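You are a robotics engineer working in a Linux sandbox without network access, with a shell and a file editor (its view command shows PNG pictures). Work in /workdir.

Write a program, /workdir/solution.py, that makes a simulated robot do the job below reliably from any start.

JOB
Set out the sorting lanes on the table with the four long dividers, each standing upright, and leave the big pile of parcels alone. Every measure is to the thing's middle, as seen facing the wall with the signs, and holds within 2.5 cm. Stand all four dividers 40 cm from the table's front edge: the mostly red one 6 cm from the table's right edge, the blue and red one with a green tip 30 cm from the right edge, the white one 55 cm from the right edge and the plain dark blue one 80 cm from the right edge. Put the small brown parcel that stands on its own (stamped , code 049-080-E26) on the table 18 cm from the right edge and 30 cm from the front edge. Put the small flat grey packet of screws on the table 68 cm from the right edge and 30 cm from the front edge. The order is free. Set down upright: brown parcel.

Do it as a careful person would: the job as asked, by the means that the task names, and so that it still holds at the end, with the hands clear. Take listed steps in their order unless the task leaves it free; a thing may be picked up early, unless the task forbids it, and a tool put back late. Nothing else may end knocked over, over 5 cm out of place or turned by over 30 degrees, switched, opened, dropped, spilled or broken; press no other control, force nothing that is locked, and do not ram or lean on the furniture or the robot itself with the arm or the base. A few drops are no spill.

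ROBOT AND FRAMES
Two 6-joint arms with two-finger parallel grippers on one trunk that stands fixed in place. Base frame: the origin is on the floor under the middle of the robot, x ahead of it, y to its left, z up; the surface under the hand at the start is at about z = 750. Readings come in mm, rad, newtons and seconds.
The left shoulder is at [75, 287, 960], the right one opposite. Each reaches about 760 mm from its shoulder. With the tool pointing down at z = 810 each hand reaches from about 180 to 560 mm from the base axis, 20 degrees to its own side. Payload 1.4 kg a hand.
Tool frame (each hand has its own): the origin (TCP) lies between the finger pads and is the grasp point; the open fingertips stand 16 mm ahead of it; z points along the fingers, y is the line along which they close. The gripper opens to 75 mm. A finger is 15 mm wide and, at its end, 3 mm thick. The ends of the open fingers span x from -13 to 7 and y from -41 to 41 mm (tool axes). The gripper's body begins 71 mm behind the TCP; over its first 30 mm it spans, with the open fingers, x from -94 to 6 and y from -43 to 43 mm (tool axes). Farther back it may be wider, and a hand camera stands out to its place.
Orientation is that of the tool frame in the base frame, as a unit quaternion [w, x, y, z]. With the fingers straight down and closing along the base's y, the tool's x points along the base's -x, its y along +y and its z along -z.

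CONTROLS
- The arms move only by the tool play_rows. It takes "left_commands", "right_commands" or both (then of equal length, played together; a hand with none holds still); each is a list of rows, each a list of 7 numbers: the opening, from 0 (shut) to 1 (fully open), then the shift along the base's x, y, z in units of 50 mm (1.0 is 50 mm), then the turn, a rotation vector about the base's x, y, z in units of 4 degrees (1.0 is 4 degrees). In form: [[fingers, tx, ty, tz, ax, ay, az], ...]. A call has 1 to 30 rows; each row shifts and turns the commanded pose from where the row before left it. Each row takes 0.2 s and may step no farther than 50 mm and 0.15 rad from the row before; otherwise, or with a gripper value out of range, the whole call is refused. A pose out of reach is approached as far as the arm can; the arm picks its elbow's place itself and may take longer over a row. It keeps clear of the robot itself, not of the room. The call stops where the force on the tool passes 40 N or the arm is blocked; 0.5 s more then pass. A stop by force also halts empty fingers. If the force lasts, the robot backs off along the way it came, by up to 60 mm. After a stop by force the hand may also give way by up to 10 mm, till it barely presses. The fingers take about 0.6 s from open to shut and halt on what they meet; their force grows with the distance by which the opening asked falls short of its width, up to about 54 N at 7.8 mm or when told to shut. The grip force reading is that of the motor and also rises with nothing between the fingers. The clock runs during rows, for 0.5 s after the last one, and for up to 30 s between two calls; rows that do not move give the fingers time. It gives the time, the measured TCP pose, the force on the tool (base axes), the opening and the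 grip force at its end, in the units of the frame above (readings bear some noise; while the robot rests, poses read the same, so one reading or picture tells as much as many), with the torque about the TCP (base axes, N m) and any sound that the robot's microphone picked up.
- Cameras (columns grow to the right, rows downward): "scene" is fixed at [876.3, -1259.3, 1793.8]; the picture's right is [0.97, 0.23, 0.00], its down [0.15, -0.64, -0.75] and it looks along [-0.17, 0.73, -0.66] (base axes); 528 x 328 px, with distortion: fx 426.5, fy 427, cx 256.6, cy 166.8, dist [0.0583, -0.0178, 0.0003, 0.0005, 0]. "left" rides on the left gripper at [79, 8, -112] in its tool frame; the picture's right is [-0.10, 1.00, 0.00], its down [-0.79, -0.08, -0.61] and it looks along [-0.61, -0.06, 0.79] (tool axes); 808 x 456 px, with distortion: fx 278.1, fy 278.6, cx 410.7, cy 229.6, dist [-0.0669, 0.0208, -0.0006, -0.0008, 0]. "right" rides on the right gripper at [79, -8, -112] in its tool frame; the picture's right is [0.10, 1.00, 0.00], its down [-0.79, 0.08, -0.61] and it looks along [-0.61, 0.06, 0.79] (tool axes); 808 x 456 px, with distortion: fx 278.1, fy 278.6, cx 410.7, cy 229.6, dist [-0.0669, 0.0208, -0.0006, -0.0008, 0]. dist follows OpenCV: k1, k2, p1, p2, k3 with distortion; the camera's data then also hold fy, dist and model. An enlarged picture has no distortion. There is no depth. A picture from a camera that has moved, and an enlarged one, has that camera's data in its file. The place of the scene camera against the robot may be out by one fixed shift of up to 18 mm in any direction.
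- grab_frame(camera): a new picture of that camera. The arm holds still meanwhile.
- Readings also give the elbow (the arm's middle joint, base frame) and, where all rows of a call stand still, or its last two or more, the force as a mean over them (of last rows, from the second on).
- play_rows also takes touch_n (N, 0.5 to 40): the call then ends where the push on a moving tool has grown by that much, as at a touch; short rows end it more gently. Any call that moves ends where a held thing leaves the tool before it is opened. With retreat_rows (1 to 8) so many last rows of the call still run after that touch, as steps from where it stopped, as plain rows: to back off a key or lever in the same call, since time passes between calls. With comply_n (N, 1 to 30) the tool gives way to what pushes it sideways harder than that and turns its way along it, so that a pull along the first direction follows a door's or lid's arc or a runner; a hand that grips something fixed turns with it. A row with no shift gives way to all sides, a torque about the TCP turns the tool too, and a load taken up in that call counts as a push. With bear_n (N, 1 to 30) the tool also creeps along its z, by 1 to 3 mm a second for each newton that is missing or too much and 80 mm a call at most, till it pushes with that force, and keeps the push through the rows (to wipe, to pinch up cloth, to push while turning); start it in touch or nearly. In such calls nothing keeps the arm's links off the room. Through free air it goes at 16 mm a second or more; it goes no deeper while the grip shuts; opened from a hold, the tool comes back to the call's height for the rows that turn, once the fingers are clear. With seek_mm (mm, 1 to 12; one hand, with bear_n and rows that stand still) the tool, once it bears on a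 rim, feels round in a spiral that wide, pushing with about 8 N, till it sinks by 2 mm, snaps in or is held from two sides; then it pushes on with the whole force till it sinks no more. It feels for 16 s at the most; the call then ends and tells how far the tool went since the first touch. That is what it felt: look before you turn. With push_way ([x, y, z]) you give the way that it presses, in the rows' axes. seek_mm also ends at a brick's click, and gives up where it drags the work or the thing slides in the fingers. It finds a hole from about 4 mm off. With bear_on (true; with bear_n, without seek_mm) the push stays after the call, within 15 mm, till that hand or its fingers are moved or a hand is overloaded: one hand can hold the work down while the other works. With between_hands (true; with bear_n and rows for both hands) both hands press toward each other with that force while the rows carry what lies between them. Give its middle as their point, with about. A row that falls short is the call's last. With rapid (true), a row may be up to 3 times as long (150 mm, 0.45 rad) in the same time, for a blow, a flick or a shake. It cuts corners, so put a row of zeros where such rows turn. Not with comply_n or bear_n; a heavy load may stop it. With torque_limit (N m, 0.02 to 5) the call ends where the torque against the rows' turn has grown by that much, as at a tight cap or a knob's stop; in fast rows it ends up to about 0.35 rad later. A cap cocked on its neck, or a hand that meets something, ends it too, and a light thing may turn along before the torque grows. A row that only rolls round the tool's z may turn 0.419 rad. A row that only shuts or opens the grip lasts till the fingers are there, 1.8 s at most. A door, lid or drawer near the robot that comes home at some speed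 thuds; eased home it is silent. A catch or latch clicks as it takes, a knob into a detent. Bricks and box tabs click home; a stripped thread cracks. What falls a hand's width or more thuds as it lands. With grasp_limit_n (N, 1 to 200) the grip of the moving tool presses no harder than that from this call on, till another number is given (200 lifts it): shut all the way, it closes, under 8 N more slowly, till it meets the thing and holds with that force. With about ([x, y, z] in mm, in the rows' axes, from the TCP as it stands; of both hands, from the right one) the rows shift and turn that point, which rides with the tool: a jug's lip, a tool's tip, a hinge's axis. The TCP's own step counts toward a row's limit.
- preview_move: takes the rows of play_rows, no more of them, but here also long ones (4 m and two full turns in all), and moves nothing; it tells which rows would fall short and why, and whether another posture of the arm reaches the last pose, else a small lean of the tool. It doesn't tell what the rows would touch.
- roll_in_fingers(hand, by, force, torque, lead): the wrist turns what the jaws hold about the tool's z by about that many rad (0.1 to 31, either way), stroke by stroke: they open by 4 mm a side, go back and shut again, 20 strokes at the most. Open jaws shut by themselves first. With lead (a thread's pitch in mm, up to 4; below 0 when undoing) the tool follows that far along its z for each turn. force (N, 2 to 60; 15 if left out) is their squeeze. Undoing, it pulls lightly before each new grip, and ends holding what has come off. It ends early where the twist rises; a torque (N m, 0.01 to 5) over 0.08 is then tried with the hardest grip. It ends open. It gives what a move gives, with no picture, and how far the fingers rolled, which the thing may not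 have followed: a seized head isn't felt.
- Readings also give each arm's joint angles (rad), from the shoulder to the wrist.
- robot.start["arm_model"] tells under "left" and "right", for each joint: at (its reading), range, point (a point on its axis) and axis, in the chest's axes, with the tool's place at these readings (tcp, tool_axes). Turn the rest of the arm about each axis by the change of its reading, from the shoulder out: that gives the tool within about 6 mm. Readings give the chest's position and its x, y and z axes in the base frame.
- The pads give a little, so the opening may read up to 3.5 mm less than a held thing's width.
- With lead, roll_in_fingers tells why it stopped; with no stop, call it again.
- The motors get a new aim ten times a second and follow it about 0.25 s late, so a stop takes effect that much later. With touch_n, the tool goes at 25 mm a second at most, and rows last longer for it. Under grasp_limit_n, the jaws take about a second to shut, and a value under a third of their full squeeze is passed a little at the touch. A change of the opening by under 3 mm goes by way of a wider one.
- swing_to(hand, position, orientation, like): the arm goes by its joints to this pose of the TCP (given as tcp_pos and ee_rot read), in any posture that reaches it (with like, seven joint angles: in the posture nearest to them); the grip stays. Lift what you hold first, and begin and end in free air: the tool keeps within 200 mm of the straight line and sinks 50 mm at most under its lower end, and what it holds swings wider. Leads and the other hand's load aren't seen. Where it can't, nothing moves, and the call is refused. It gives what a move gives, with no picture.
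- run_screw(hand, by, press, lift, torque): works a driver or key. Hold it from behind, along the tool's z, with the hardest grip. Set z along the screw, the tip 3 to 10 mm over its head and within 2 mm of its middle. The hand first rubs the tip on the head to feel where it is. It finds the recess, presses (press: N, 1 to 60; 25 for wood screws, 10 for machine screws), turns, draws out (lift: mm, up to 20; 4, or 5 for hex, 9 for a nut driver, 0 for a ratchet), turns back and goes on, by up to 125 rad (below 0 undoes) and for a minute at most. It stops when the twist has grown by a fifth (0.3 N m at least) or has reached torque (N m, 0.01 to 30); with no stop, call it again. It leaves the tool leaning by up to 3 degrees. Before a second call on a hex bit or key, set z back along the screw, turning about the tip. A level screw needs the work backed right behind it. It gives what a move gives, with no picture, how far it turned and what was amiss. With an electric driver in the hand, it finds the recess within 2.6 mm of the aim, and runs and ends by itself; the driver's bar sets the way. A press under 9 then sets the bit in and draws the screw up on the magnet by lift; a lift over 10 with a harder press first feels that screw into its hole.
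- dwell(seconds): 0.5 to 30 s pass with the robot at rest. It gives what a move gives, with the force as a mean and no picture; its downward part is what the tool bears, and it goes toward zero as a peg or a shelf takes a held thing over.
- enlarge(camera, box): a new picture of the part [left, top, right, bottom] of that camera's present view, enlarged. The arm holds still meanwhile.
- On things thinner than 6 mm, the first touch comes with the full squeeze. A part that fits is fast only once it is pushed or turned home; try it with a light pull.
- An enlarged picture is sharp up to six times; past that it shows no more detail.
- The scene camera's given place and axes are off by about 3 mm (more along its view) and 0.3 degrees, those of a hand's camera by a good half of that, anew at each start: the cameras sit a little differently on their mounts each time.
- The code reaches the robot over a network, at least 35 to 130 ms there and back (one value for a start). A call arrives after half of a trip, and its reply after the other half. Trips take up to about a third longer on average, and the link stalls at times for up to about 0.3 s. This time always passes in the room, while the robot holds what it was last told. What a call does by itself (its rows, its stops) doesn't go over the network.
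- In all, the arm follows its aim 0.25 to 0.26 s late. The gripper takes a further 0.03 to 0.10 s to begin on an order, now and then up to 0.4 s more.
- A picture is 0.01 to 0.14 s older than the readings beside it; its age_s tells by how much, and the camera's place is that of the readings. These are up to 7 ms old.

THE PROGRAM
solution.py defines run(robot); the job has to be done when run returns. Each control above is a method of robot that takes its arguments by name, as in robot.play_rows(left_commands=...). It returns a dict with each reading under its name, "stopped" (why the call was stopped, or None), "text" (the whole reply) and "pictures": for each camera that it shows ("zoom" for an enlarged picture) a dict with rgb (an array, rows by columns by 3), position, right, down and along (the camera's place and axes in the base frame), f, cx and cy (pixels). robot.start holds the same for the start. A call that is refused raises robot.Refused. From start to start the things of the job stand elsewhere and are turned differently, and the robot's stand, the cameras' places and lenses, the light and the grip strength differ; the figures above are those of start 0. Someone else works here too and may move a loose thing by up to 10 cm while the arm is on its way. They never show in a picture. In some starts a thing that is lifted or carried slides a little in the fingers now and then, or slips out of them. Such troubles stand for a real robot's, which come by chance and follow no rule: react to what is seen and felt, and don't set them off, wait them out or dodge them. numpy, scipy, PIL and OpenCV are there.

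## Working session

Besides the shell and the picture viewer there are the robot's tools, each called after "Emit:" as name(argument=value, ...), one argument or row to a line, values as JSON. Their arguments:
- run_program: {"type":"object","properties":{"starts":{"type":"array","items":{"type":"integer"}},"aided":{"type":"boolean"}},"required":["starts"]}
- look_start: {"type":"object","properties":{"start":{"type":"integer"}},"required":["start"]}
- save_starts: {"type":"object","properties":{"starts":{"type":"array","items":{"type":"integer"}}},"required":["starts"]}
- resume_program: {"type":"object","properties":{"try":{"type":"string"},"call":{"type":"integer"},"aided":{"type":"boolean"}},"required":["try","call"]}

Start 0 reads:
clock: 0.0
left_tcp_pos: [260.4, 85.6, 1001.0]
left_ee_rot: [0.004, 0.001, 1.0, 0.001]
left_wrist_force: [-0.5, -0.4, -0.2]
left_torque: [0.01, -0.01, 0.0]
left_width: 74.9
left_gripper_force: 0.1
left_joint angles: [0.724, 0.202, 0.0, 1.517, 1.419, 1.576, 0.723]
left_elbow: [115.2, 251.9, 1219.1]
right_tcp_pos: [323.0, -225.8, 1005.3]
right_ee_rot: [0.002, 0.0, 1.0, 0.005]
right_wrist_force: [0.1, 0.0, 0.3]
right_torque: [-0.02, -0.03, 0.01]
right_width: 74.9
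right_gripper_force: 0.2
right_joint angles: [0.232, 0.166, 0.0, 1.543, 1.426, 1.562, 0.232]
right_elbow: [122.0, -285.0, 1220.0]
chest position: [0.3, 0.2, 959.8]
chest axes: [[1.0, -0.0002, 0.0], [0.0002, 1.0, 0.0], [0.0, 0.0, 1.0]]
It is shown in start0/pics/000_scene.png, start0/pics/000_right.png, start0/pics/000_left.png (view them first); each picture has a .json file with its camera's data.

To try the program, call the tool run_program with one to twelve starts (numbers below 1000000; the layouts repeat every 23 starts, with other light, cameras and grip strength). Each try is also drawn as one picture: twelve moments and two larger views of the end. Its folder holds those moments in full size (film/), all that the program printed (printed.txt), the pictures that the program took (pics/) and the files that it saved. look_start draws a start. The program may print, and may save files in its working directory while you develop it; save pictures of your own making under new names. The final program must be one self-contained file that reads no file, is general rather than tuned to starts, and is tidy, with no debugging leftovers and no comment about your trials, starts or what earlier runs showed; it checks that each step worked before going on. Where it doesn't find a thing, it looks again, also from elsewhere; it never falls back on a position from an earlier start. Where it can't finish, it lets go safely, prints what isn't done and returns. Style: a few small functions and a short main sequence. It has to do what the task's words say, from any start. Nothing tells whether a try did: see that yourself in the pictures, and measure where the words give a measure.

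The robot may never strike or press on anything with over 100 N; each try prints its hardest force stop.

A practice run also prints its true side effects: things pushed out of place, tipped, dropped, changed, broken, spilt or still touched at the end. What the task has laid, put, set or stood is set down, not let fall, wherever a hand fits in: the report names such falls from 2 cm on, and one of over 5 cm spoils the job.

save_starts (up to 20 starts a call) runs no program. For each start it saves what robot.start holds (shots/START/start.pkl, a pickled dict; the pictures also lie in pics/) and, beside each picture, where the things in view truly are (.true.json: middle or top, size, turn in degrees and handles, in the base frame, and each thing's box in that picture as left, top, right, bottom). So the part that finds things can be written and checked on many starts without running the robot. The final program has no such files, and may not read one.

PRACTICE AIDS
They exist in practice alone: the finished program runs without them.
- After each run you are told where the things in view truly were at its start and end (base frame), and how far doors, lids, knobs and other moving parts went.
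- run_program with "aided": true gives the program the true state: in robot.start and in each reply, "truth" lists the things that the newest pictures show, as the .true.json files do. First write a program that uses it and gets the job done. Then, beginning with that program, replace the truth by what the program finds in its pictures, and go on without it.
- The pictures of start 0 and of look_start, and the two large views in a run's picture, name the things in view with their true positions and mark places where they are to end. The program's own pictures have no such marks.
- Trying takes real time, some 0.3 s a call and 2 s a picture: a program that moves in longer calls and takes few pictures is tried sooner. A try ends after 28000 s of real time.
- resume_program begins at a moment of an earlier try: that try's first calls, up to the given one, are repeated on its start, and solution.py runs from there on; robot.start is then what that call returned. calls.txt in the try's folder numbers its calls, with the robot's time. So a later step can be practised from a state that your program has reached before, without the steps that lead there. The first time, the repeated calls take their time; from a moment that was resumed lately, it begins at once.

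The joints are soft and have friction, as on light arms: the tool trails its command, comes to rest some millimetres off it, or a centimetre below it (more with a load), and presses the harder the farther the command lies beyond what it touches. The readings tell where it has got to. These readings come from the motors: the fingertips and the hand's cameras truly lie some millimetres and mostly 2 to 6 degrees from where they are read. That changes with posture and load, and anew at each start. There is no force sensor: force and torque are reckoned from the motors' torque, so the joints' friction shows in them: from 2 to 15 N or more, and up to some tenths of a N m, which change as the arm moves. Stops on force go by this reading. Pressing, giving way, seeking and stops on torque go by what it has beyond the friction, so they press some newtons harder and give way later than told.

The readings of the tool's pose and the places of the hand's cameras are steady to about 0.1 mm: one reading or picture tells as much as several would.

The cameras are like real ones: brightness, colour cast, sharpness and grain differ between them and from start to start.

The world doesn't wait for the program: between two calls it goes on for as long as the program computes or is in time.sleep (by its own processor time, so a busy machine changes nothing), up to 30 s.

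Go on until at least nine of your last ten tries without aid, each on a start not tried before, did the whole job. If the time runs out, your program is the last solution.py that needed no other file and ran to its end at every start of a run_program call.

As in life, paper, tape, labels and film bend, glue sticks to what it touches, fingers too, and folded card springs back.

```bash
cd /workdir; ls -laR . | head -50; cat start0/pics/*.json; nproc; free -g
```

```text
.:
total 16
drwxr-xr-x  4 agent agent 4096 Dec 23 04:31 .
drwxr-xr-x 22 root  root  4096 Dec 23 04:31 ..
drwxr-xr-x  2 agent agent 4096 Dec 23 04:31 pics
drwxr-xr-x  3 agent agent 4096 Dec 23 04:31 start0

./pics:
total 8
drwxr-xr-x 2 agent agent 4096 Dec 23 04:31 .
drwxr-xr-x 4 agent agent 4096 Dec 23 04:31 ..

./start0:
total 12
drwxr-xr-x 3 agent agent 4096 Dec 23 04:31 .
drwxr-xr-x 4 agent agent 4096 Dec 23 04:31 ..
drwxr-xr-x 2 agent agent 4096 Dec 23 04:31 pics

./start0/pics:
total 1252
drwxr-xr-x 2 agent agent   4096 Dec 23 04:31 .
drwxr-xr-x 3 agent agent   4096 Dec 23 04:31 ..
-rw-r--r-- 1 agent agent    275 Jan  1  1970 000_left.json
-rw-r--r-- 1 agent agent 530606 Jan  1  1970 000_left.png
-rw-r--r-- 1 agent agent    277 Jan  1  1970 000_right.json
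-rw-r--r-- 1 agent agent 445074 Jan  1  1970 000_right.png
-rw-r--r-- 1 agent agent    275 Jan  1  1970 000_scene.json
-rw-r--r-- 1 agent agent 281102 Jan  1  1970 000_scene.png
{"position": [181.8, 93.5, 1113.4], "right": [0.0985, 0.9951, 0.003], "down": [0.7826, -0.0792, 0.6174], "along": [0.6147, -0.0585, -0.7866], "f": 278.1, "cx": 410.7, "cy": 229.6, "fy": 278.6, "dist": [-0.0669, 0.0208, -0.0006, -0.0008, 0], "model": "radial", "age_s": 0.038}{"position": [244.9, -234.2, 1117.2], "right": [-0.0982, 0.9951, 0.0107], "down": [0.7852, 0.0709, 0.6153], "along": [0.6115, 0.0689, -0.7882], "f": 278.1, "cx": 410.7, "cy": 229.6, "fy": 278.6, "dist": [-0.0669, 0.0208, -0.0006, -0.0008, 0], "model": "radial", "age_s": 0.025}{"position": [876.3, -1259.3, 1793.8], "right": [0.9728, 0.2318, 0.0], "down": [0.1532, -0.6431, -0.7503], "along": [-0.1739, 0.7299, -0.6611], "f": 426.5, "cx": 256.6, "cy": 166.8, "fy": 427.0, "dist": [0.0583, -0.0178, 0.0003, 0.0005, 0], "model": "radial", "age_s": 0.022}2
               total        used        free      shared  buff/cache   available
Mem:               3           0           3           0           0           3
Swap:              0           0           0
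```

View /workdir/start0/pics/000_scene.png

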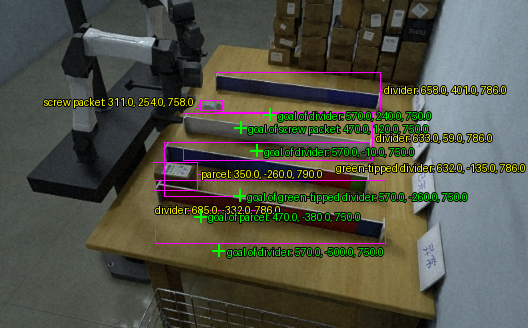

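View /workdir/start0/pics/000_right.png

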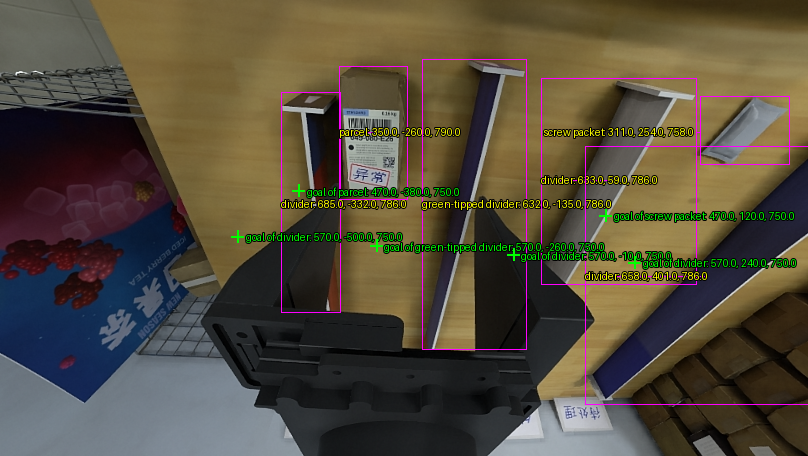

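View /workdir/start0/pics/000_left.png

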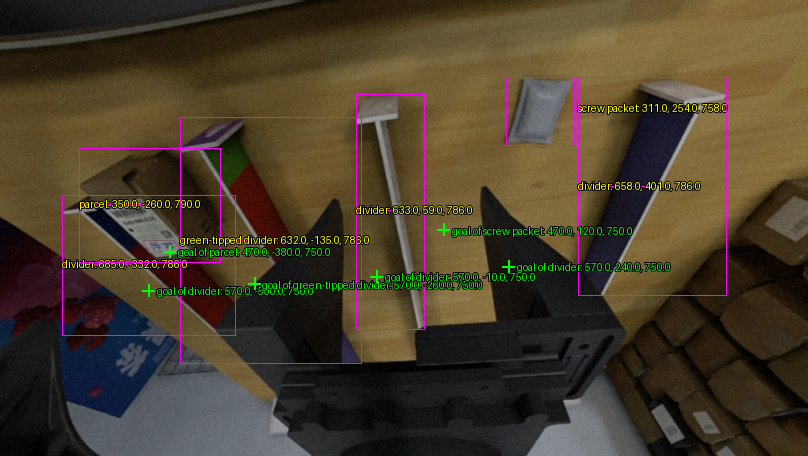

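Emit:
save_starts(
  starts=[0,1,2,3,4,5,6,7,8,9,10,11,12,13,14,15,16,17,18,19],
)

```text
shots/0: start.pkl, pics/000_scene.true.json, pics/000_right.true.json, pics/000_left.true.json
shots/1: start.pkl, pics/000_scene.true.json, pics/000_right.true.json, pics/000_left.true.json
shots/2: start.pkl, pics/000_scene.true.json, pics/000_right.true.json, pics/000_left.true.json
shots/3: start.pkl, pics/000_scene.true.json, pics/000_right.true.json, pics/000_left.true.json
shots/4: start.pkl, pics/000_scene.true.json, pics/000_right.true.json, pics/000_left.true.json
shots/5: start.pkl, pics/000_scene.true.json, pics/000_right.true.json, pics/000_left.true.json
shots/6: start.pkl, pics/000_scene.true.json, pics/000_right.true.json, pics/000_left.true.json
shots/7: start.pkl, pics/000_scene.true.json, pics/000_right.true.json, pics/000_left.true.json
shots/8: start.pkl, pics/000_scene.true.json, pics/000_right.true.json, pics/000_left.true.json
shots/9: start.pkl, pics/000_scene.true.json, pics/000_right.true.json, pics/000_left.true.json
shots/10: start.pkl, pics/000_scene.true.json, pics/000_right.true.json, pics/000_left.true.json
shots/11: start.pkl, pics/000_scene.true.json, pics/000_right.true.json, pics/000_left.true.json
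shots/12: start.pkl, pics/000_scene.true.json, pics/000_right.true.json, pics/000_left.true.json
shots/13: start.pkl, pics/000_scene.true.json, pics/000_right.true.json, pics/000_left.true.json
shots/14: start.pkl, pics/000_scene.true.json, pics/000_right.true.json, pics/000_left.true.json
shots/15: start.pkl, pics/000_scene.true.json, pics/000_right.true.json, pics/000_left.true.json
shots/16: start.pkl, pics/000_scene.true.json, pics/000_right.true.json, pics/000_left.true.json
shots/17: start.pkl, pics/000_scene.true.json, pics/000_right.true.json, pics/000_left.true.json
shots/18: start.pkl, pics/000_scene.true.json, pics/000_right.true.json, pics/000_left.true.json
shots/19: start.pkl, pics/000_scene.true.json, pics/000_right.true.json, pics/000_left.true.json
```

Emit:
save_starts(
  starts=[20,21,22,23,24,25,26,27,28,29,30,31,32,33,34,35,36,37,38,39],
)

```text
shots/20: start.pkl, pics/000_scene.true.json, pics/000_right.true.json, pics/000_left.true.json
shots/21: start.pkl, pics/000_scene.true.json, pics/000_right.true.json, pics/000_left.true.json
shots/22: start.pkl, pics/000_scene.true.json, pics/000_right.true.json, pics/000_left.true.json
shots/23: start.pkl, pics/000_scene.true.json, pics/000_right.true.json, pics/000_left.true.json
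shots/24: start.pkl, pics/000_scene.true.json, pics/000_right.true.json, pics/000_left.true.json
shots/25: start.pkl, pics/000_scene.true.json, pics/000_right.true.json, pics/000_left.true.json
shots/26: start.pkl, pics/000_scene.true.json, pics/000_right.true.json, pics/000_left.true.json
shots/27: start.pkl, pics/000_scene.true.json, pics/000_right.true.json, pics/000_left.true.json
shots/28: start.pkl, pics/000_scene.true.json, pics/000_right.true.json, pics/000_left.true.json
shots/29: start.pkl, pics/000_scene.true.json, pics/000_right.true.json, pics/000_left.true.json
shots/30: start.pkl, pics/000_scene.true.json, pics/000_right.true.json, pics/000_left.true.json
shots/31: start.pkl, pics/000_scene.true.json, pics/000_right.true.json, pics/000_left.true.json
shots/32: start.pkl, pics/000_scene.true.json, pics/000_right.true.json, pics/000_left.true.json
shots/33: start.pkl, pics/000_scene.true.json, pics/000_right.true.json, pics/000_left.true.json
shots/34: start.pkl, pics/000_scene.true.json, pics/000_right.true.json, pics/000_left.true.json
shots/35: start.pkl, pics/000_scene.true.json, pics/000_right.true.json, pics/000_left.true.json
shots/36: start.pkl, pics/000_scene.true.json, pics/000_right.true.json, pics/000_left.true.json
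shots/37: start.pkl, pics/000_scene.true.json, pics/000_right.true.json, pics/000_left.true.json
shots/38: start.pkl, pics/000_scene.true.json, pics/000_right.true.json, pics/000_left.true.json
shots/39: start.pkl, pics/000_scene.true.json, pics/000_right.true.json, pics/000_left.true.json
```

```bash
cd /workdir; ls shots/0 shots/0/pics; cat shots/0/pics/000_scene.true.json; echo; python3 -c "
import pickle,pprint
d=pickle.load(open('shots/0/start.pkl','rb'))
for k,v in d.items():
    if k=='pictures':
        for c,p in v.items(): print(c,{a:(b if a!='rgb' else b.shape) for a,b in p.items()})
    else: print(k); pprint.pprint(v,width=160)
"; python3 -V; pip list 2>/dev/null
```

```text
shots/0:
pics
start.pkl

shots/0/pics:
000_left.json
000_left.png
000_left.true.json
000_right.json
000_right.png
000_right.true.json
000_scene.json
000_scene.png
000_scene.true.json
{"time_s": 0.0, "things": [{"name": "divider", "centre": [685.0, -332.0, 786.0], "size": [42.0, 732.0, 72.0], "yaw": -90.0, "tilt": 0, "foot_top_z": [750.0, 822.0], "box": [155, 180, 385, 243]}, {"name": "sorting table", "top": [795.0, -50.0, 750.0], "size": [960.0, 710.0], "yaw": -90.0}, {"name": "parcel", "centre": [350.0, -260.0, 790.0], "size": [130.0, 68.0, 80.0], "yaw": 0.0, "tilt": 0, "foot_top_z": [750.0, 830.0], "box": [153, 162, 197, 190]}, {"name": "green-tipped divider", "centre": [632.0, -135.0, 786.0], "size": [42.0, 732.0, 72.0], "yaw": -90.0, "tilt": 0, "foot_top_z": [750.0, 822.0], "box": [164, 142, 369, 196]}, {"name": "divider", "centre": [633.0, 59.0, 786.0], "size": [42.0, 732.0, 72.0], "yaw": -90.0, "tilt": 0, "foot_top_z": [750.0, 822.0], "box": [183, 113, 372, 160]}, {"name": "screw packet", "centre": [311.0, 254.0, 758.0], "size": [80.0, 60.0, 16.0], "yaw": -10.0, "tilt": 0, "foot_top_z":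 [750.0, 766.0], "box": [200, 100, 222, 110]}, {"name": "divider", "centre": [658.0, 401.0, 786.0], "size": [42.0, 732.0, 72.0], "yaw": -90.0, "tilt": 0, "foot_top_z": [750.0, 822.0], "box": [215, 72, 380, 112]}]}
stopped
None
text
('clock: 0.0\n'
 'left_tcp_pos: [260.4, 85.6, 1001.0]\n'
 'left_ee_rot: [0.004, 0.001, 1.0, 0.001]\n'
 'left_wrist_force: [-0.5, -0.4, -0.2]\n'
 'left_torque: [0.01, -0.01, 0.0]\n'
 'left_width: 74.9\n'
 'left_gripper_force: 0.1\n'
 'left_joint angles: [0.724, 0.202, 0.0, 1.517, 1.419, 1.576, 0.723]\n'
 'left_elbow: [115.2, 251.9, 1219.1]\n'
 'right_tcp_pos: [323.0, -225.8, 1005.3]\n'
 'right_ee_rot: [0.002, 0.0, 1.0, 0.005]\n'
 'right_wrist_force: [0.1, 0.0, 0.3]\n'
 'right_torque: [-0.02, -0.03, 0.01]\n'
 'right_width: 74.9\n'
 'right_gripper_force: 0.2\n'
 'right_joint angles: [0.232, 0.166, 0.0, 1.543, 1.426, 1.562, 0.232]\n'
 'right_elbow: [122.0, -285.0, 1220.0]\n'
 'chest position: [0.3, 0.2, 959.8]\n'
 'chest axes: [[1.0, -0.0002, 0.0], [0.0002, 1.0, 0.0], [0.0, 0.0, 1.0]]')
clock
0.0
left_tcp_pos
[260.4, 85.6, 1001.0]
left_ee_rot
[0.004, 0.001, 1.0, 0.001]
left_wrist_force
[-0.5, -0.4, -0.2]
left_torque
[0.01, -0.01, 0.0]
left_width
74.9
left_gripper_force
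0.1
left_joint angles
[0.724, 0.202, 0.0, 1.517, 1.419, 1.576, 0.723]
left_elbow
[115.2, 251.9, 1219.1]
right_tcp_pos
[323.0, -225.8, 1005.3]
right_ee_rot
[0.002, 0.0, 1.0, 0.005]
right_wrist_force
[0.1, 0.0, 0.3]
right_torque
[-0.02, -0.03, 0.01]
right_width
74.9
right_gripper_force
0.2
right_joint angles
[0.232, 0.166, 0.0, 1.543, 1.426, 1.562, 0.232]
right_elbow
[122.0, -285.0, 1220.0]
chest position
[0.3, 0.2, 959.8]
chest axes
[[1.0, -0.0002, 0.0], [0.0002, 1.0, 0.0], [0.0, 0.0, 1.0]]
scene {'position': array([  876.3, -1259.3,  1793.8]), 'right': array([0.9728, 0.2318, 0.    ]), 'down': array([ 0.1532, -0.6431, -0.7503]), 'along': array([-0.1739,  0.7299, -0.6611]), 'f': 426.5, 'cx': 256.6, 'cy': 166.8, 'fy': 427.0, 'dist': array([ 0.0583, -0.0178,  0.0003,  0.0005,  0.    ]), 'model': 'radial', 'age_s': 0.022, 'rgb': (328, 528, 3)}
right {'position': array([ 244.9, -234.2, 1117.2]), 'right': array([-0.0982,  0.9951,  0.0107]), 'down': array([0.7852, 0.0709, 0.6153]), 'along': array([ 0.6115,  0.0689, -0.7882]), 'f': 278.1, 'cx': 410.7, 'cy': 229.6, 'fy': 278.6, 'dist': array([-0.0669,  0.0208, -0.0006, -0.0008,  0.    ]), 'model': 'radial', 'age_s': 0.025, 'rgb': (456, 808, 3)}
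left {'position': array([ 181.8,   93.5, 1113.4]), 'right': array([0.0985, 0.9951, 0.003 ]), 'down': array([ 0.7826, -0.0792,  0.6174]), 'along': array([ 0.6147, -0.0585, -0.7866]), 'f': 278.1, 'cx': 410.7, 'cy': 229.6, 'fy': 278.6, 'dist': array([-0.0669,  0.0208, -0.0006, -0.0008,  0.    ]), 'model': 'radial', 'age_s': 0.038, 'rgb': (456, 808, 3)}
arm_model
{'left': {'at': [0.72344, 0.20193, 0.0, 1.51687, 1.4186, 1.57638, 0.72187],
          'axis': [[0.0, 0.0, -1.0],
                   [0.662, 0.7495, 0.0],
                   [0.0, 0.0, 0.0],
                   [0.662, 0.7495, 0.0],
                   [0.662, 0.7495, 0.0],
                   [0.7495, -0.662, 0.0041],
                   [-0.0068, -0.0015, 1.0]],
          'point': [[60.0, 300.0, -40.9],
                    [75.0, 286.7, 0.0],
                    [75.0, 286.7, 0.0],
                    [114.7, 251.7, 258.6],
                    [302.9, 85.4, 281.8],
                    [332.8, 59.1, 208.0],
                    [303.4, 85.3, 172.5]],
          'range': [[-2.58309, 3.01942], [-1.53589, 2.05949], [0.0, 0.0], [0.03491, 3.05433], [-1.53589, 1.53589], [0.03491, 3.10669], [-2.05949, 2.05949]],
          'slides': [False, False, False, False, False, False, False],
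          'tcp': [260.3, 85.5, 41.2],
          'tool_axes': [[-1.0, 0.0017, -0.0068], [0.0017, 1.0, 0.0015], [0.0068, 0.0015, -1.0]]},
 'right': {'at': [0.2323, 0.1665, 0.0, 1.54357, 1.42628, 1.5612, 0.23248],
           'axis': [[0.0, 0.0, 1.0],
                    [-0.2302, 0.9732, 0.0],
                    [0.0, 0.0, 0.0],
                    [-0.2302, 0.9732, 0.0],
                    [-0.2302, 0.9732, 0.0],
                    [-0.9731, -0.2302, -0.0052],
                    [0.0029, 0.0105, -0.9999]],
           'point': [[60.0, -300.0, -40.9],
                     [79.5, -295.4, 0.0],
                     [79.5, -295.4, 0.0],
                     [122.0, -285.3, 260.3],
                     [366.3, -227.5, 285.7],
                     [405.1, -218.4, 212.0],
                     [366.8, -227.1, 176.4]],
           'range': [[-2.58309, 3.01942], [-1.53589, 2.05949], [0.0, 0.0], [0.03491, 3.05433], [-1.53589, 1.53589], [0.03491, 3.10669], [-2.05949, 2.05949]],
           'slides': [False, False, False, False, False, False, False],
           'tcp': [323.1, -225.7, 45.3],
           'tool_axes': [[-1.0, 0.0003, -0.0029], [0.0003, 0.9999, 0.0105], [0.0029, 0.0105, -0.9999]]}}
Python 3.13.15
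```

```bash
cd /workdir; python3 -c "
import json,glob,pickle
import numpy as np
for s in range(40):
    th={}
    L=[]
    for c in ['scene','left','right']:
        for t in json.load(open(f'shots/{s}/pics/000_{c}.true.json'))['things']:
            key=(t['name'],tuple(t.get('centre',t.get('top'))))
            if key not in th: th[key]=t
    d=pickle.load(open(f'shots/{s}/start.pkl','rb'))
    print(s, d['left_tcp_pos'],d['right_tcp_pos'],d['chest position'],d['pictures']['scene']['position'],d['pictures']['scene']['rgb'].shape,d['pictures']['scene']['f'],d['pictures']['left']['f'],d['pictures']['left']['rgb'].shape)
    if s<24:
      for k,t in sorted(th.items(),key=lambda kv:kv[0][1][1]):
        print('    ',k[0],k[1],t['size'],t['yaw'],t.get('tilt'))
    else:
      for k,t in th.items():
        if 'table' in k[0]: print('    ',k[0],k[1],t['size'],t['yaw'],t.get('tilt'))
"; python3 -c "import cv2,scipy,numpy,PIL;print(cv2.__version__,scipy.__version__,numpy.__version__,PIL.__version__)"; python3 -c "import matplotlib"
```

```text
0 [260.4, 85.6, 1001.0] [323.0, -225.8, 1005.3] [0.3, 0.2, 959.8] [  876.3 -1259.3  1793.8] (328, 528, 3) 426.5 278.1 (456, 808, 3)
     divider (685.0, -332.0, 786.0) [42.0, 732.0, 72.0] -90.0 0
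     parcel (350.0, -260.0, 790.0) [130.0, 68.0, 80.0] 0.0 0
     green-tipped divider (632.0, -135.0, 786.0) [42.0, 732.0, 72.0] -90.0 0
     sorting table (795.0, -50.0, 750.0) [960.0, 710.0] -90.0 None
     divider (633.0, 59.0, 786.0) [42.0, 732.0, 72.0] -90.0 0
     screw packet (311.0, 254.0, 758.0) [80.0, 60.0, 16.0] -10.0 0
     divider (658.0, 401.0, 786.0) [42.0, 732.0, 72.0] -90.0 0
1 [317.1, 99.8, 944.0] [323.3, -531.2, 924.1] [0.2, -0.0, 960.0] [1039.3  840.  1550.7] (328, 528, 3) 317.4 278.1 (456, 808, 3)
     divider (633.0, -294.0, 786.0) [42.0, 732.0, 72.0] -90.0 0
     parcel (350.0, -210.0, 790.0) [130.0, 68.0, 80.0] 0.0 0
     green-tipped divider (571.0, -106.0, 786.0) [42.0, 732.0, 72.0] -90.0 0
     sorting table (795.0, 0.0, 750.0) [960.0, 710.0] -90.0 None
     divider (566.0, 197.0, 786.0) [42.0, 732.0, 72.0] -90.0 0
     screw packet (415.0, 309.0, 758.0) [80.0, 60.0, 16.0] 90.0 0
     divider (705.0, 475.0, 786.0) [42.0, 732.0, 72.0] -90.0 0
2 [304.8, 137.4, 981.6] [305.9, -300.3, 981.7] [0.1, -0.1, 960.0] [ 890.5 1001.8 1991.3] (328, 528, 3) 438.8 278.1 (456, 808, 3)
     divider (625.0, -279.0, 786.0) [42.0, 732.0, 72.0] -90.0 0
     parcel (300.0, -210.0, 790.0) [130.0, 68.0, 80.0] 0.0 0
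     green-tipped divider (534.0, -4.0, 786.0) [42.0, 732.0, 72.0] -90.0 0
     sorting table (745.0, 0.0, 750.0) [960.0, 710.0] -90.0 None
     divider (537.0, 72.0, 786.0) [42.0, 732.0, 72.0] -90.0 0
     screw packet (385.0, 236.0, 758.0) [80.0, 60.0, 16.0] 82.0 0
     divider (566.0, 392.0, 786.0) [42.0, 732.0, 72.0] -90.0 0
3 [258.5, 85.8, 1008.1] [303.6, -136.3, 1016.3] [0.1, 0.0, 960.2] [ 684.5  781.1 1742.9] (328, 528, 3) 378.2 278.1 (456, 808, 3)
     divider (565.0, -365.0, 786.0) [42.0, 732.0, 72.0] -90.0 0
     parcel (400.0, -260.0, 790.0) [130.0, 68.0, 80.0] 0.0 0
     green-tipped divider (558.0, -73.0, 786.0) [42.0, 732.0, 72.0] -90.0 0
     sorting table (845.0, -50.0, 750.0) [960.0, 710.0] -90.0 None
     divider (748.0, 130.0, 786.0) [42.0, 732.0, 72.0] -90.0 0
     screw packet (346.0, 273.0, 758.0) [80.0, 60.0, 16.0] -74.0 0
     divider (615.0, 362.0, 786.0) [42.0, 732.0, 72.0] -90.0 0
4 [325.9, 66.8, 923.7] [238.1, -489.2, 1018.3] [-0.0, 0.0, 960.1] [1051.7 -843.9 1675.5] (328, 528, 3) 271.6 278.1 (456, 808, 3)
     divider (686.0, -418.0, 786.0) [42.0, 732.0, 72.0] -90.0 0
     parcel (350.0, -260.0, 790.0) [130.0, 68.0, 80.0] 0.0 0
     green-tipped divider (628.0, -70.0, 786.0) [42.0, 732.0, 72.0] -90.0 0
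     sorting table (795.0, -50.0, 750.0) [960.0, 710.0] -90.0 None
     divider (652.0, 84.0, 786.0) [42.0, 732.0, 72.0] -90.0 0
     divider (291.0, 164.0, 801.0) [42.0, 732.0, 72.0] -90.0 77
     screw packet (432.0, 194.0, 758.0) [80.0, 60.0, 16.0] 75.0 0
5 [387.7, 249.6, 945.9] [307.3, -130.4, 957.7] [0.1, -0.2, 960.2] [1075.  -689.5 1706.8] (328, 528, 3) 238.2 278.1 (456, 808, 3)
     divider (685.0, -302.0, 786.0) [42.0, 732.0, 72.0] -90.0 0
     parcel (400.0, -160.0, 790.0) [130.0, 68.0, 80.0] 0.0 0
     green-tipped divider (659.0, -5.0, 786.0) [42.0, 732.0, 72.0] -90.0 0
     divider (614.0, 253.0, 786.0) [42.0, 732.0, 72.0] -90.0 0
     screw packet (398.0, 381.0, 758.0) [80.0, 60.0, 16.0] 54.0 0
     divider (533.0, 529.0, 786.0) [42.0, 732.0, 72.0] -90.0 0
6 [311.6, 117.3, 985.2] [253.4, -474.4, 995.0] [-0.0, -0.1, 959.9] [ 674.7 -954.8 1558.3] (328, 528, 3) 386.9 278.1 (456, 808, 3)
     divider (642.0, -386.0, 786.0) [42.0, 732.0, 72.0] -90.0 0
     parcel (300.0, -210.0, 790.0) [130.0, 68.0, 80.0] 0.0 0
     green-tipped divider (646.0, -50.0, 786.0) [42.0, 732.0, 72.0] -90.0 0
     sorting table (745.0, 0.0, 750.0) [960.0, 710.0] -90.0 None
     divider (537.0, 126.0, 786.0) [42.0, 732.0, 72.0] -90.0 0
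     screw packet (419.0, 282.0, 758.0) [80.0, 60.0, 16.0] 37.0 0
     divider (639.0, 399.0, 786.0) [42.0, 732.0, 72.0] -90.0 0
7 [358.6, 166.7, 923.1] [265.5, -462.9, 968.4] [-0.1, -0.0, 960.2] [1095.  -853.9 1516.4] (328, 528, 3) 285.8 278.1 (456, 808, 3)
     divider (684.0, -315.0, 786.0) [42.0, 732.0, 72.0] -90.0 0
     parcel (400.0, -160.0, 790.0) [130.0, 68.0, 80.0] 0.0 0
     green-tipped divider (656.0, -59.0, 786.0) [42.0, 732.0, 72.0] -90.0 0
     sorting table (845.0, 50.0, 750.0) [960.0, 710.0] -90.0 None
     divider (714.0, 115.0, 786.0) [42.0, 732.0, 72.0] -90.0 0
     screw packet (364.0, 285.0, 758.0) [80.0, 60.0, 16.0] -122.0 0
     divider (685.0, 401.0, 786.0) [42.0, 732.0, 72.0] -90.0 0
8 [254.7, 94.9, 1016.5] [339.6, -515.8, 919.5] [-0.0, 0.1, 960.1] [ 670.3 -684.6 1802. ] (328, 528, 3) 320.7 278.1 (456, 808, 3)
     divider (607.0, -332.0, 786.0) [42.0, 732.0, 72.0] -90.0 0
     parcel (350.0, -160.0, 790.0) [130.0, 68.0, 80.0] 0.0 0
     green-tipped divider (674.0, -58.0, 786.0) [42.0, 732.0, 72.0] -90.0 0
     sorting table (795.0, 50.0, 750.0) [960.0, 710.0] -90.0 None
     divider (659.0, 169.0, 786.0) [42.0, 732.0, 72.0] -90.0 0
     screw packet (383.0, 305.0, 758.0) [80.0, 60.0, 16.0] -122.0 0
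     divider (631.0, 525.0, 786.0) [42.0, 732.0, 72.0] -90.0 0
9 [303.6, 140.9, 978.2] [305.8, -300.0, 977.8] [0.1, -0.0, 960.0] [ 993.9 -929.5 1467.4] (328, 528, 3) 308.5 278.1 (456, 808, 3)
     divider (715.0, -259.0, 786.0) [42.0, 732.0, 72.0] -90.0 0
     parcel (400.0, -160.0, 790.0) [130.0, 68.0, 80.0] 0.0 0
     green-tipped divider (649.0, -80.0, 786.0) [42.0, 732.0, 72.0] -90.0 0
     sorting table (845.0, 50.0, 750.0) [960.0, 710.0] -90.0 None
     divider (569.0, 114.0, 786.0) [42.0, 732.0, 72.0] -90.0 0
     screw packet (343.0, 306.0, 758.0) [80.0, 60.0, 16.0] 154.0 0
     divider (514.0, 454.0, 786.0) [42.0, 732.0, 72.0] -90.0 0
10 [289.7, 166.9, 1002.7] [273.5, -450.5, 1000.6] [-0.1, 0.0, 960.0] [1033.8  791.6 1683.1] (328, 528, 3) 369.0 278.1 (456, 808, 3)
     divider (546.0, -288.0, 786.0) [42.0, 732.0, 72.0] -90.0 0
     parcel (350.0, -160.0, 790.0) [130.0, 68.0, 80.0] 0.0 0
     green-tipped divider (636.0, -50.0, 786.0) [42.0, 732.0, 72.0] -90.0 0
     sorting table (795.0, 50.0, 750.0) [960.0, 710.0] -90.0 None
     divider (593.0, 217.0, 786.0) [42.0, 732.0, 72.0] -90.0 0
     screw packet (339.0, 397.0, 758.0) [80.0, 60.0, 16.0] -51.0 0
     divider (460.0, 485.0, 786.0) [42.0, 732.0, 72.0] -90.0 0
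11 [292.1, 161.8, 978.5] [270.6, -456.8, 976.8] [0.0, -0.1, 959.9] [ 723.5 -615.  1843.9] (328, 528, 3) 282.9 278.1 (456, 808, 3)
     divider (613.0, -383.0, 786.0) [42.0, 732.0, 72.0] -90.0 0
     parcel (300.0, -160.0, 790.0) [130.0, 68.0, 80.0] 0.0 0
     green-tipped divider (601.0, -65.0, 786.0) [42.0, 732.0, 72.0] -90.0 0
     sorting table (745.0, 50.0, 750.0) [960.0, 710.0] -90.0 None
     divider (650.0, 213.0, 786.0) [42.0, 732.0, 72.0] -90.0 0
     screw packet (451.0, 308.0, 758.0) [80.0, 60.0, 16.0] 26.0 0
     divider (471.0, 508.0, 786.0) [42.0, 732.0, 72.0] -90.0 0
12 [310.7, 122.1, 978.5] [274.2, -452.0, 997.2] [0.0, -0.1, 959.9] [ 796.3 -886.2 1630.8] (328, 528, 3) 331.5 278.1 (456, 808, 3)
     divider (433.0, -239.0, 759.0) [42.0, 732.0, 72.0] 0.0 90
     parcel (400.0, -159.0, 790.0) [130.0, 68.0, 80.0] -1.0 0
     green-tipped divider (545.0, -11.0, 786.0) [42.0, 732.0, 72.0] -90.0 0
     sorting table (845.0, 50.0, 750.0) [960.0, 710.0] -90.0 None
     divider (554.0, 211.0, 786.0) [42.0, 732.0, 72.0] -90.0 0
     screw packet (493.0, 342.0, 758.0) [80.0, 60.0, 16.0] -27.0 0
     divider (701.0, 506.0, 786.0) [42.0, 732.0, 72.0] -90.0 0
13 [309.6, 120.1, 978.8] [272.9, -451.9, 976.7] [-0.1, -0.1, 960.0] [ 873.9 -937.3 1487.2] (328, 528, 3) 327.3 278.1 (456, 808, 3)
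     divider (706.0, -244.0, 786.0) [42.0, 732.0, 72.0] -90.0 0
     parcel (400.0, -160.0, 790.0) [130.0, 68.0, 80.0] 0.0 0
     green-tipped divider (538.0, -70.0, 786.0) [42.0, 732.0, 72.0] -90.0 0
     sorting table (845.0, 50.0, 750.0) [960.0, 710.0] -90.0 None
     divider (534.0, 240.0, 786.0) [42.0, 732.0, 72.0] -90.0 0
     screw packet (501.0, 358.0, 758.0) [80.0, 60.0, 16.0] -36.0 0
     divider (538.0, 485.0, 786.0) [42.0, 732.0, 72.0] -90.0 0
14 [340.8, 199.8, 922.5] [347.0, -502.4, 925.9] [-0.1, 0.0, 960.0] [ 952.4 -902.7 1490.5] (328, 528, 3) 297.5 278.1 (456, 808, 3)
     divider (657.0, -265.0, 786.0) [42.0, 732.0, 72.0] -90.0 0
     parcel (350.0, -160.0, 790.0) [130.0, 68.0, 80.0] 0.0 0
     green-tipped divider (668.0, 46.0, 786.0) [42.0, 732.0, 72.0] -90.0 0
     sorting table (795.0, 50.0, 750.0) [960.0, 710.0] -90.0 None
     divider (695.0, 253.0, 786.0) [42.0, 732.0, 72.0] -90.0 0
     screw packet (513.0, 372.0, 758.0) [80.0, 60.0, 16.0] -93.0 0
     divider (678.0, 528.0, 786.0) [42.0, 732.0, 72.0] -90.0 0
15 [286.2, 170.9, 1012.3] [269.0, -458.1, 1016.5] [0.1, -0.2, 959.9] [ 979.  -724.8 1736.5] (328, 528, 3) 256.3 278.1 (456, 808, 3)
     divider (648.0, -337.0, 786.0) [42.0, 732.0, 72.0] -90.0 0
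     parcel (400.0, -160.0, 790.0) [130.0, 68.0, 80.0] 0.0 0
     green-tipped divider (569.0, 6.0, 786.0) [42.0, 732.0, 72.0] -90.0 0
     sorting table (845.0, 50.0, 750.0) [960.0, 710.0] -90.0 None
     divider (641.0, 172.0, 786.0) [42.0, 732.0, 72.0] -90.0 0
     screw packet (334.0, 312.0, 758.0) [80.0, 60.0, 16.0] 101.0 0
     divider (543.0, 419.0, 786.0) [42.0, 732.0, 72.0] -90.0 0
16 [308.0, 129.5, 978.4] [260.3, -466.8, 976.8] [0.0, -0.1, 960.1] [1069.9  844.9 1565.2] (328, 528, 3) 349.3 278.1 (456, 808, 3)
     divider (668.0, -333.0, 786.0) [42.0, 732.0, 72.0] -90.0 0
     parcel (350.0, -210.0, 790.0) [130.0, 68.0, 80.0] 0.0 0
     green-tipped divider (571.0, -21.0, 786.0) [42.0, 732.0, 72.0] -90.0 0
     sorting table (795.0, 0.0, 750.0) [960.0, 710.0] -90.0 None
     divider (659.0, 168.0, 786.0) [42.0, 732.0, 72.0] -90.0 0
     screw packet (455.0, 326.0, 758.0) [80.0, 60.0, 16.0] 17.0 0
     divider (648.0, 453.0, 786.0) [42.0, 732.0, 72.0] -90.0 0
17 [288.8, 165.9, 1010.6] [335.2, -513.2, 923.7] [-0.0, -0.0, 960.0] [ 919.4  820.  2122.7] (328, 528, 3) 419.6 278.1 (456, 808, 3)
     divider (570.0, -348.0, 786.0) [42.0, 732.0, 72.0] -90.0 0
     parcel (350.0, -160.0, 790.0) [130.0, 68.0, 80.0] 0.0 0
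     green-tipped divider (668.0, -4.0, 786.0) [42.0, 732.0, 72.0] -90.0 0
     sorting table (795.0, 50.0, 750.0) [960.0, 710.0] -90.0 None
     divider (585.0, 165.0, 786.0) [42.0, 732.0, 72.0] -90.0 0
     screw packet (345.0, 317.0, 758.0) [80.0, 60.0, 16.0] -32.0 0
     divider (540.0, 455.0, 786.0) [42.0, 732.0, 72.0] -90.0 0
18 [262.5, 78.3, 978.6] [256.0, -471.0, 977.3] [-0.1, -0.0, 960.0] [  890.7 -1164.3  1868.5] (328, 528, 3) 435.7 278.1 (456, 808, 3)
     divider (620.0, -364.0, 786.0) [42.0, 732.0, 72.0] -90.0 0
     parcel (400.0, -210.0, 790.0) [130.0, 68.0, 80.0] 0.0 0
     green-tipped divider (550.0, -74.0, 786.0) [42.0, 732.0, 72.0] -90.0 0
     sorting table (845.0, 0.0, 750.0) [960.0, 710.0] -90.0 None
     divider (684.0, 157.0, 786.0) [42.0, 732.0, 72.0] -90.0 0
     screw packet (347.0, 276.0, 758.0) [80.0, 60.0, 16.0] -47.0 0
     divider (580.0, 447.0, 786.0) [42.0, 732.0, 72.0] -90.0 0
19 [305.8, 132.0, 1011.7] [397.3, -298.0, 884.4] [0.0, 0.0, 959.9] [ 973.6  644.6 1814.1] (328, 528, 3) 321.0 278.1 (456, 808, 3)
     divider (656.0, -307.0, 786.0) [42.0, 732.0, 72.0] -92.0 0
     parcel (350.0, -210.0, 790.0) [130.0, 68.0, 80.0] 0.0 0
     sorting table (795.0, 0.0, 750.0) [960.0, 710.0] -90.0 None
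     green-tipped divider (595.0, 7.0, 786.0) [42.0, 732.0, 72.0] -90.0 0
     divider (443.0, 117.0, 761.0) [42.0, 732.0, 72.0] -180.0 90
     screw packet (385.0, 269.0, 758.0) [80.0, 60.0, 16.0] -69.0 0
     divider (606.0, 422.0, 786.0) [42.0, 732.0, 72.0] -90.0 0
20 [325.6, 76.6, 923.0] [298.9, -557.5, 919.9] [0.0, -0.0, 960.0] [ 991.   688.6 1684.6] (328, 528, 3) 327.4 278.1 (456, 808, 3)
     divider (555.0, -340.0, 786.0) [42.0, 732.0, 72.0] -90.0 0
     parcel (300.0, -260.0, 790.0) [130.0, 68.0, 80.0] 0.0 0
     green-tipped divider (654.0, -93.0, 786.0) [42.0, 732.0, 72.0] -90.0 0
     sorting table (745.0, -50.0, 750.0) [960.0, 710.0] -90.0 None
     divider (670.0, 71.0, 786.0) [42.0, 732.0, 72.0] -90.0 0
     screw packet (494.0, 252.0, 758.0) [80.0, 60.0, 16.0] -107.0 0
     divider (548.0, 406.0, 786.0) [42.0, 732.0, 72.0] -90.0 0
21 [305.2, 133.5, 978.9] [295.8, -153.7, 978.8] [0.0, -0.1, 959.8] [ 544.5 -808.5 1733.9] (328, 528, 3) 373.1 278.1 (456, 808, 3)
     divider (695.0, -366.0, 786.0) [42.0, 732.0, 72.0] -90.0 0
     parcel (350.0, -210.0, 790.0) [130.0, 68.0, 80.0] 0.0 0
     green-tipped divider (541.0, -38.0, 786.0) [42.0, 732.0, 72.0] -90.0 0
     sorting table (795.0, 0.0, 750.0) [960.0, 710.0] -90.0 None
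     divider (598.0, 191.0, 771.0) [42.0, 732.0, 72.0] -63.0 90
     screw packet (528.0, 289.0, 758.0) [80.0, 60.0, 16.0] -171.0 0
     divider (476.0, 484.0, 786.0) [42.0, 732.0, 72.0] -90.0 0
22 [252.6, 106.0, 1030.4] [297.9, -147.3, 978.1] [0.2, 0.0, 960.1] [ 483.  1014.  1504.7] (328, 528, 3) 397.3 278.1 (456, 808, 3)
     divider (675.0, -360.0, 786.0) [42.0, 732.0, 72.0] -90.0 0
     parcel (350.0, -210.0, 790.0) [130.0, 68.0, 80.0] 0.0 0
     green-tipped divider (655.0, -141.0, 786.0) [42.0, 732.0, 72.0] -90.0 0
     sorting table (795.0, 0.0, 750.0) [960.0, 710.0] -90.0 None
     divider (697.0, 189.0, 786.0) [42.0, 732.0, 72.0] -90.0 0
     screw packet (289.0, 322.0, 758.0) [80.0, 60.0, 16.0] -86.0 0
     divider (595.0, 419.0, 786.0) [42.0, 732.0, 72.0] -90.0 0
23 [326.7, 74.9, 923.1] [297.1, -556.6, 924.5] [0.1, -0.1, 960.0] [ 891.7  823.4 1615.2] (328, 528, 3) 425.5 278.1 (456, 808, 3)
     divider (685.0, -332.0, 786.0) [42.0, 732.0, 72.0] -90.0 0
     parcel (350.0, -260.0, 790.0) [130.0, 68.0, 80.0] 0.0 0
     green-tipped divider (632.0, -135.0, 786.0) [42.0, 732.0, 72.0] -90.0 0
     sorting table (795.0, -50.0, 750.0) [960.0, 710.0] -90.0 None
     divider (633.0, 59.0, 786.0) [42.0, 732.0, 72.0] -90.0 0
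     screw packet (311.0, 254.0, 758.0) [80.0, 60.0, 16.0] -10.0 0
     divider (658.0, 401.0, 786.0) [42.0, 732.0, 72.0] -90.0 0
24 [305.4, 136.7, 1006.0] [260.0, -470.1, 955.1] [0.1, -0.0, 959.9] [ 785.4 -931.3 1577.6] (328, 528, 3) 343.6 278.1 (456, 808, 3)
     sorting table (795.0, 0.0, 750.0) [960.0, 710.0] -90.0 None
25 [312.1, 119.3, 962.4] [305.8, -300.3, 962.3] [-0.2, -0.0, 960.0] [ 991.7  764.5 1672.9] (328, 528, 3) 370.0 278.1 (456, 808, 3)
     sorting table (745.0, 0.0, 750.0) [960.0, 710.0] -90.0 None
26 [315.6, 112.6, 978.7] [245.3, -483.2, 1001.5] [0.0, -0.1, 960.1] [ 594.8  842.7 1675.7] (328, 528, 3) 367.3 278.1 (456, 808, 3)
     sorting table (845.0, -50.0, 750.0) [960.0, 710.0] -90.0 None
27 [260.8, 82.4, 983.9] [238.9, -492.3, 964.7] [0.1, -0.1, 959.8] [  -3.   672.9 2172.4] (328, 528, 3) 349.7 278.1 (456, 808, 3)
     sorting table (795.0, -50.0, 750.0) [960.0, 710.0] -90.0 None
28 [291.3, 162.9, 1016.9] [347.7, -508.1, 922.0] [-0.1, 0.1, 959.8] [ 813.1  818.2 1751.2] (328, 528, 3) 332.4 278.1 (456, 808, 3)
     sorting table (845.0, 50.0, 750.0) [960.0, 710.0] -90.0 None
29 [313.6, 110.9, 947.5] [348.1, -182.7, 922.6] [0.1, 0.1, 959.9] [  687.  -1003.2  1478.3] (328, 528, 3) 399.4 278.1 (456, 808, 3)
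     sorting table (745.0, 0.0, 750.0) [960.0, 710.0] -90.0 None
30 [372.3, 130.7, 923.4] [263.5, -461.9, 1006.9] [-0.0, 0.0, 960.1] [1119.9  792.7 1663.9] (328, 528, 3) 377.5 278.1 (456, 808, 3)
     sorting table (845.0, 50.0, 750.0) [960.0, 710.0] -90.0 None
31 [361.9, 158.3, 923.1] [270.7, -456.4, 963.6] [-0.1, -0.1, 960.1] [ 979.6  745.8 1759.6] (328, 528, 3) 299.0 278.1 (456, 808, 3)
     sorting table (795.0, 50.0, 750.0) [960.0, 710.0] -90.0 None
32 [367.2, 142.5, 943.9] [397.6, -299.4, 944.3] [-0.1, -0.1, 959.9] [ 859.   891.7 1706.5] (328, 528, 3) 411.7 278.1 (456, 808, 3)
     sorting table (845.0, 50.0, 750.0) [960.0, 710.0] -90.0 None
33 [301.9, 141.7, 978.5] [273.3, -449.1, 1028.3] [0.0, 0.0, 960.0] [1013.7  818.3 1668.4] (328, 528, 3) 371.0 278.1 (456, 808, 3)
     sorting table (795.0, 50.0, 750.0) [960.0, 710.0] -90.0 None
34 [297.4, 153.8, 978.6] [268.0, -454.7, 977.2] [0.1, -0.1, 960.0] [1012.2  750.3 1698.8] (328, 528, 3) 333.3 278.1 (456, 808, 3)
     sorting table (745.0, 50.0, 750.0) [960.0, 710.0] -90.0 None
35 [306.6, 132.6, 978.6] [272.7, -450.4, 976.6] [-0.0, -0.1, 959.9] [ 435.   817.7 1781.1] (328, 528, 3) 347.6 278.1 (456, 808, 3)
     sorting table (845.0, 50.0, 750.0) [960.0, 710.0] -90.0 None
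36 [297.8, 146.9, 978.4] [272.7, -451.4, 976.6] [-0.1, -0.0, 960.1] [ 224.5 -515.7 1809.7] (328, 528, 3) 374.8 278.1 (456, 808, 3)
     sorting table (845.0, 50.0, 750.0) [960.0, 710.0] -90.0 None
37 [279.7, 184.8, 1013.7] [277.5, -446.2, 952.2] [-0.1, 0.2, 960.0] [  588.7 -1216.   1727.1] (328, 528, 3) 438.8 278.1 (456, 808, 3)
     sorting table (795.0, 50.0, 750.0) [960.0, 710.0] -90.0 None
38 [341.9, 193.2, 923.1] [315.1, -111.2, 944.0] [0.1, -0.0, 960.0] [1076.2 -604.3 1793. ] (328, 528, 3) 240.6 278.1 (456, 808, 3)
     sorting table (845.0, 50.0, 750.0) [960.0, 710.0] -90.0 None
39 [310.3, 121.9, 979.0] [260.1, -466.8, 1001.5] [-0.0, -0.1, 960.0] [ 858.4  841.3 1670.2] (328, 528, 3) 347.7 278.1 (456, 808, 3)
     sorting table (795.0, 0.0, 750.0) [960.0, 710.0] -90.0 None
4.12.0 1.16.1 2.3.5 12.3.0Traceback (most recent call last):
  File "<string>", line 1, in <module>
    import matplotlib
ModuleNotFoundError: No module named 'matplotlib'
```

```bash
cd /workdir; mkdir -p v; python3 -c "
import cv2,numpy as np
for k in range(2):
    ims=[]
    for s in range(k*12,k*12+12):
        im=cv2.imread(f'shots/{s}/pics/000_scene.png'); im=cv2.resize(im,(528,328)); cv2.putText(im,str(s),(5,20),0,0.7,(0,255,255),2); ims.append(im)
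    cv2.imwrite(f'v/scenes{k}.png',np.vstack([np.hstack(ims[i*3:i*3+3]) for i in range(4)]))
"
```

```text
(no output)
```

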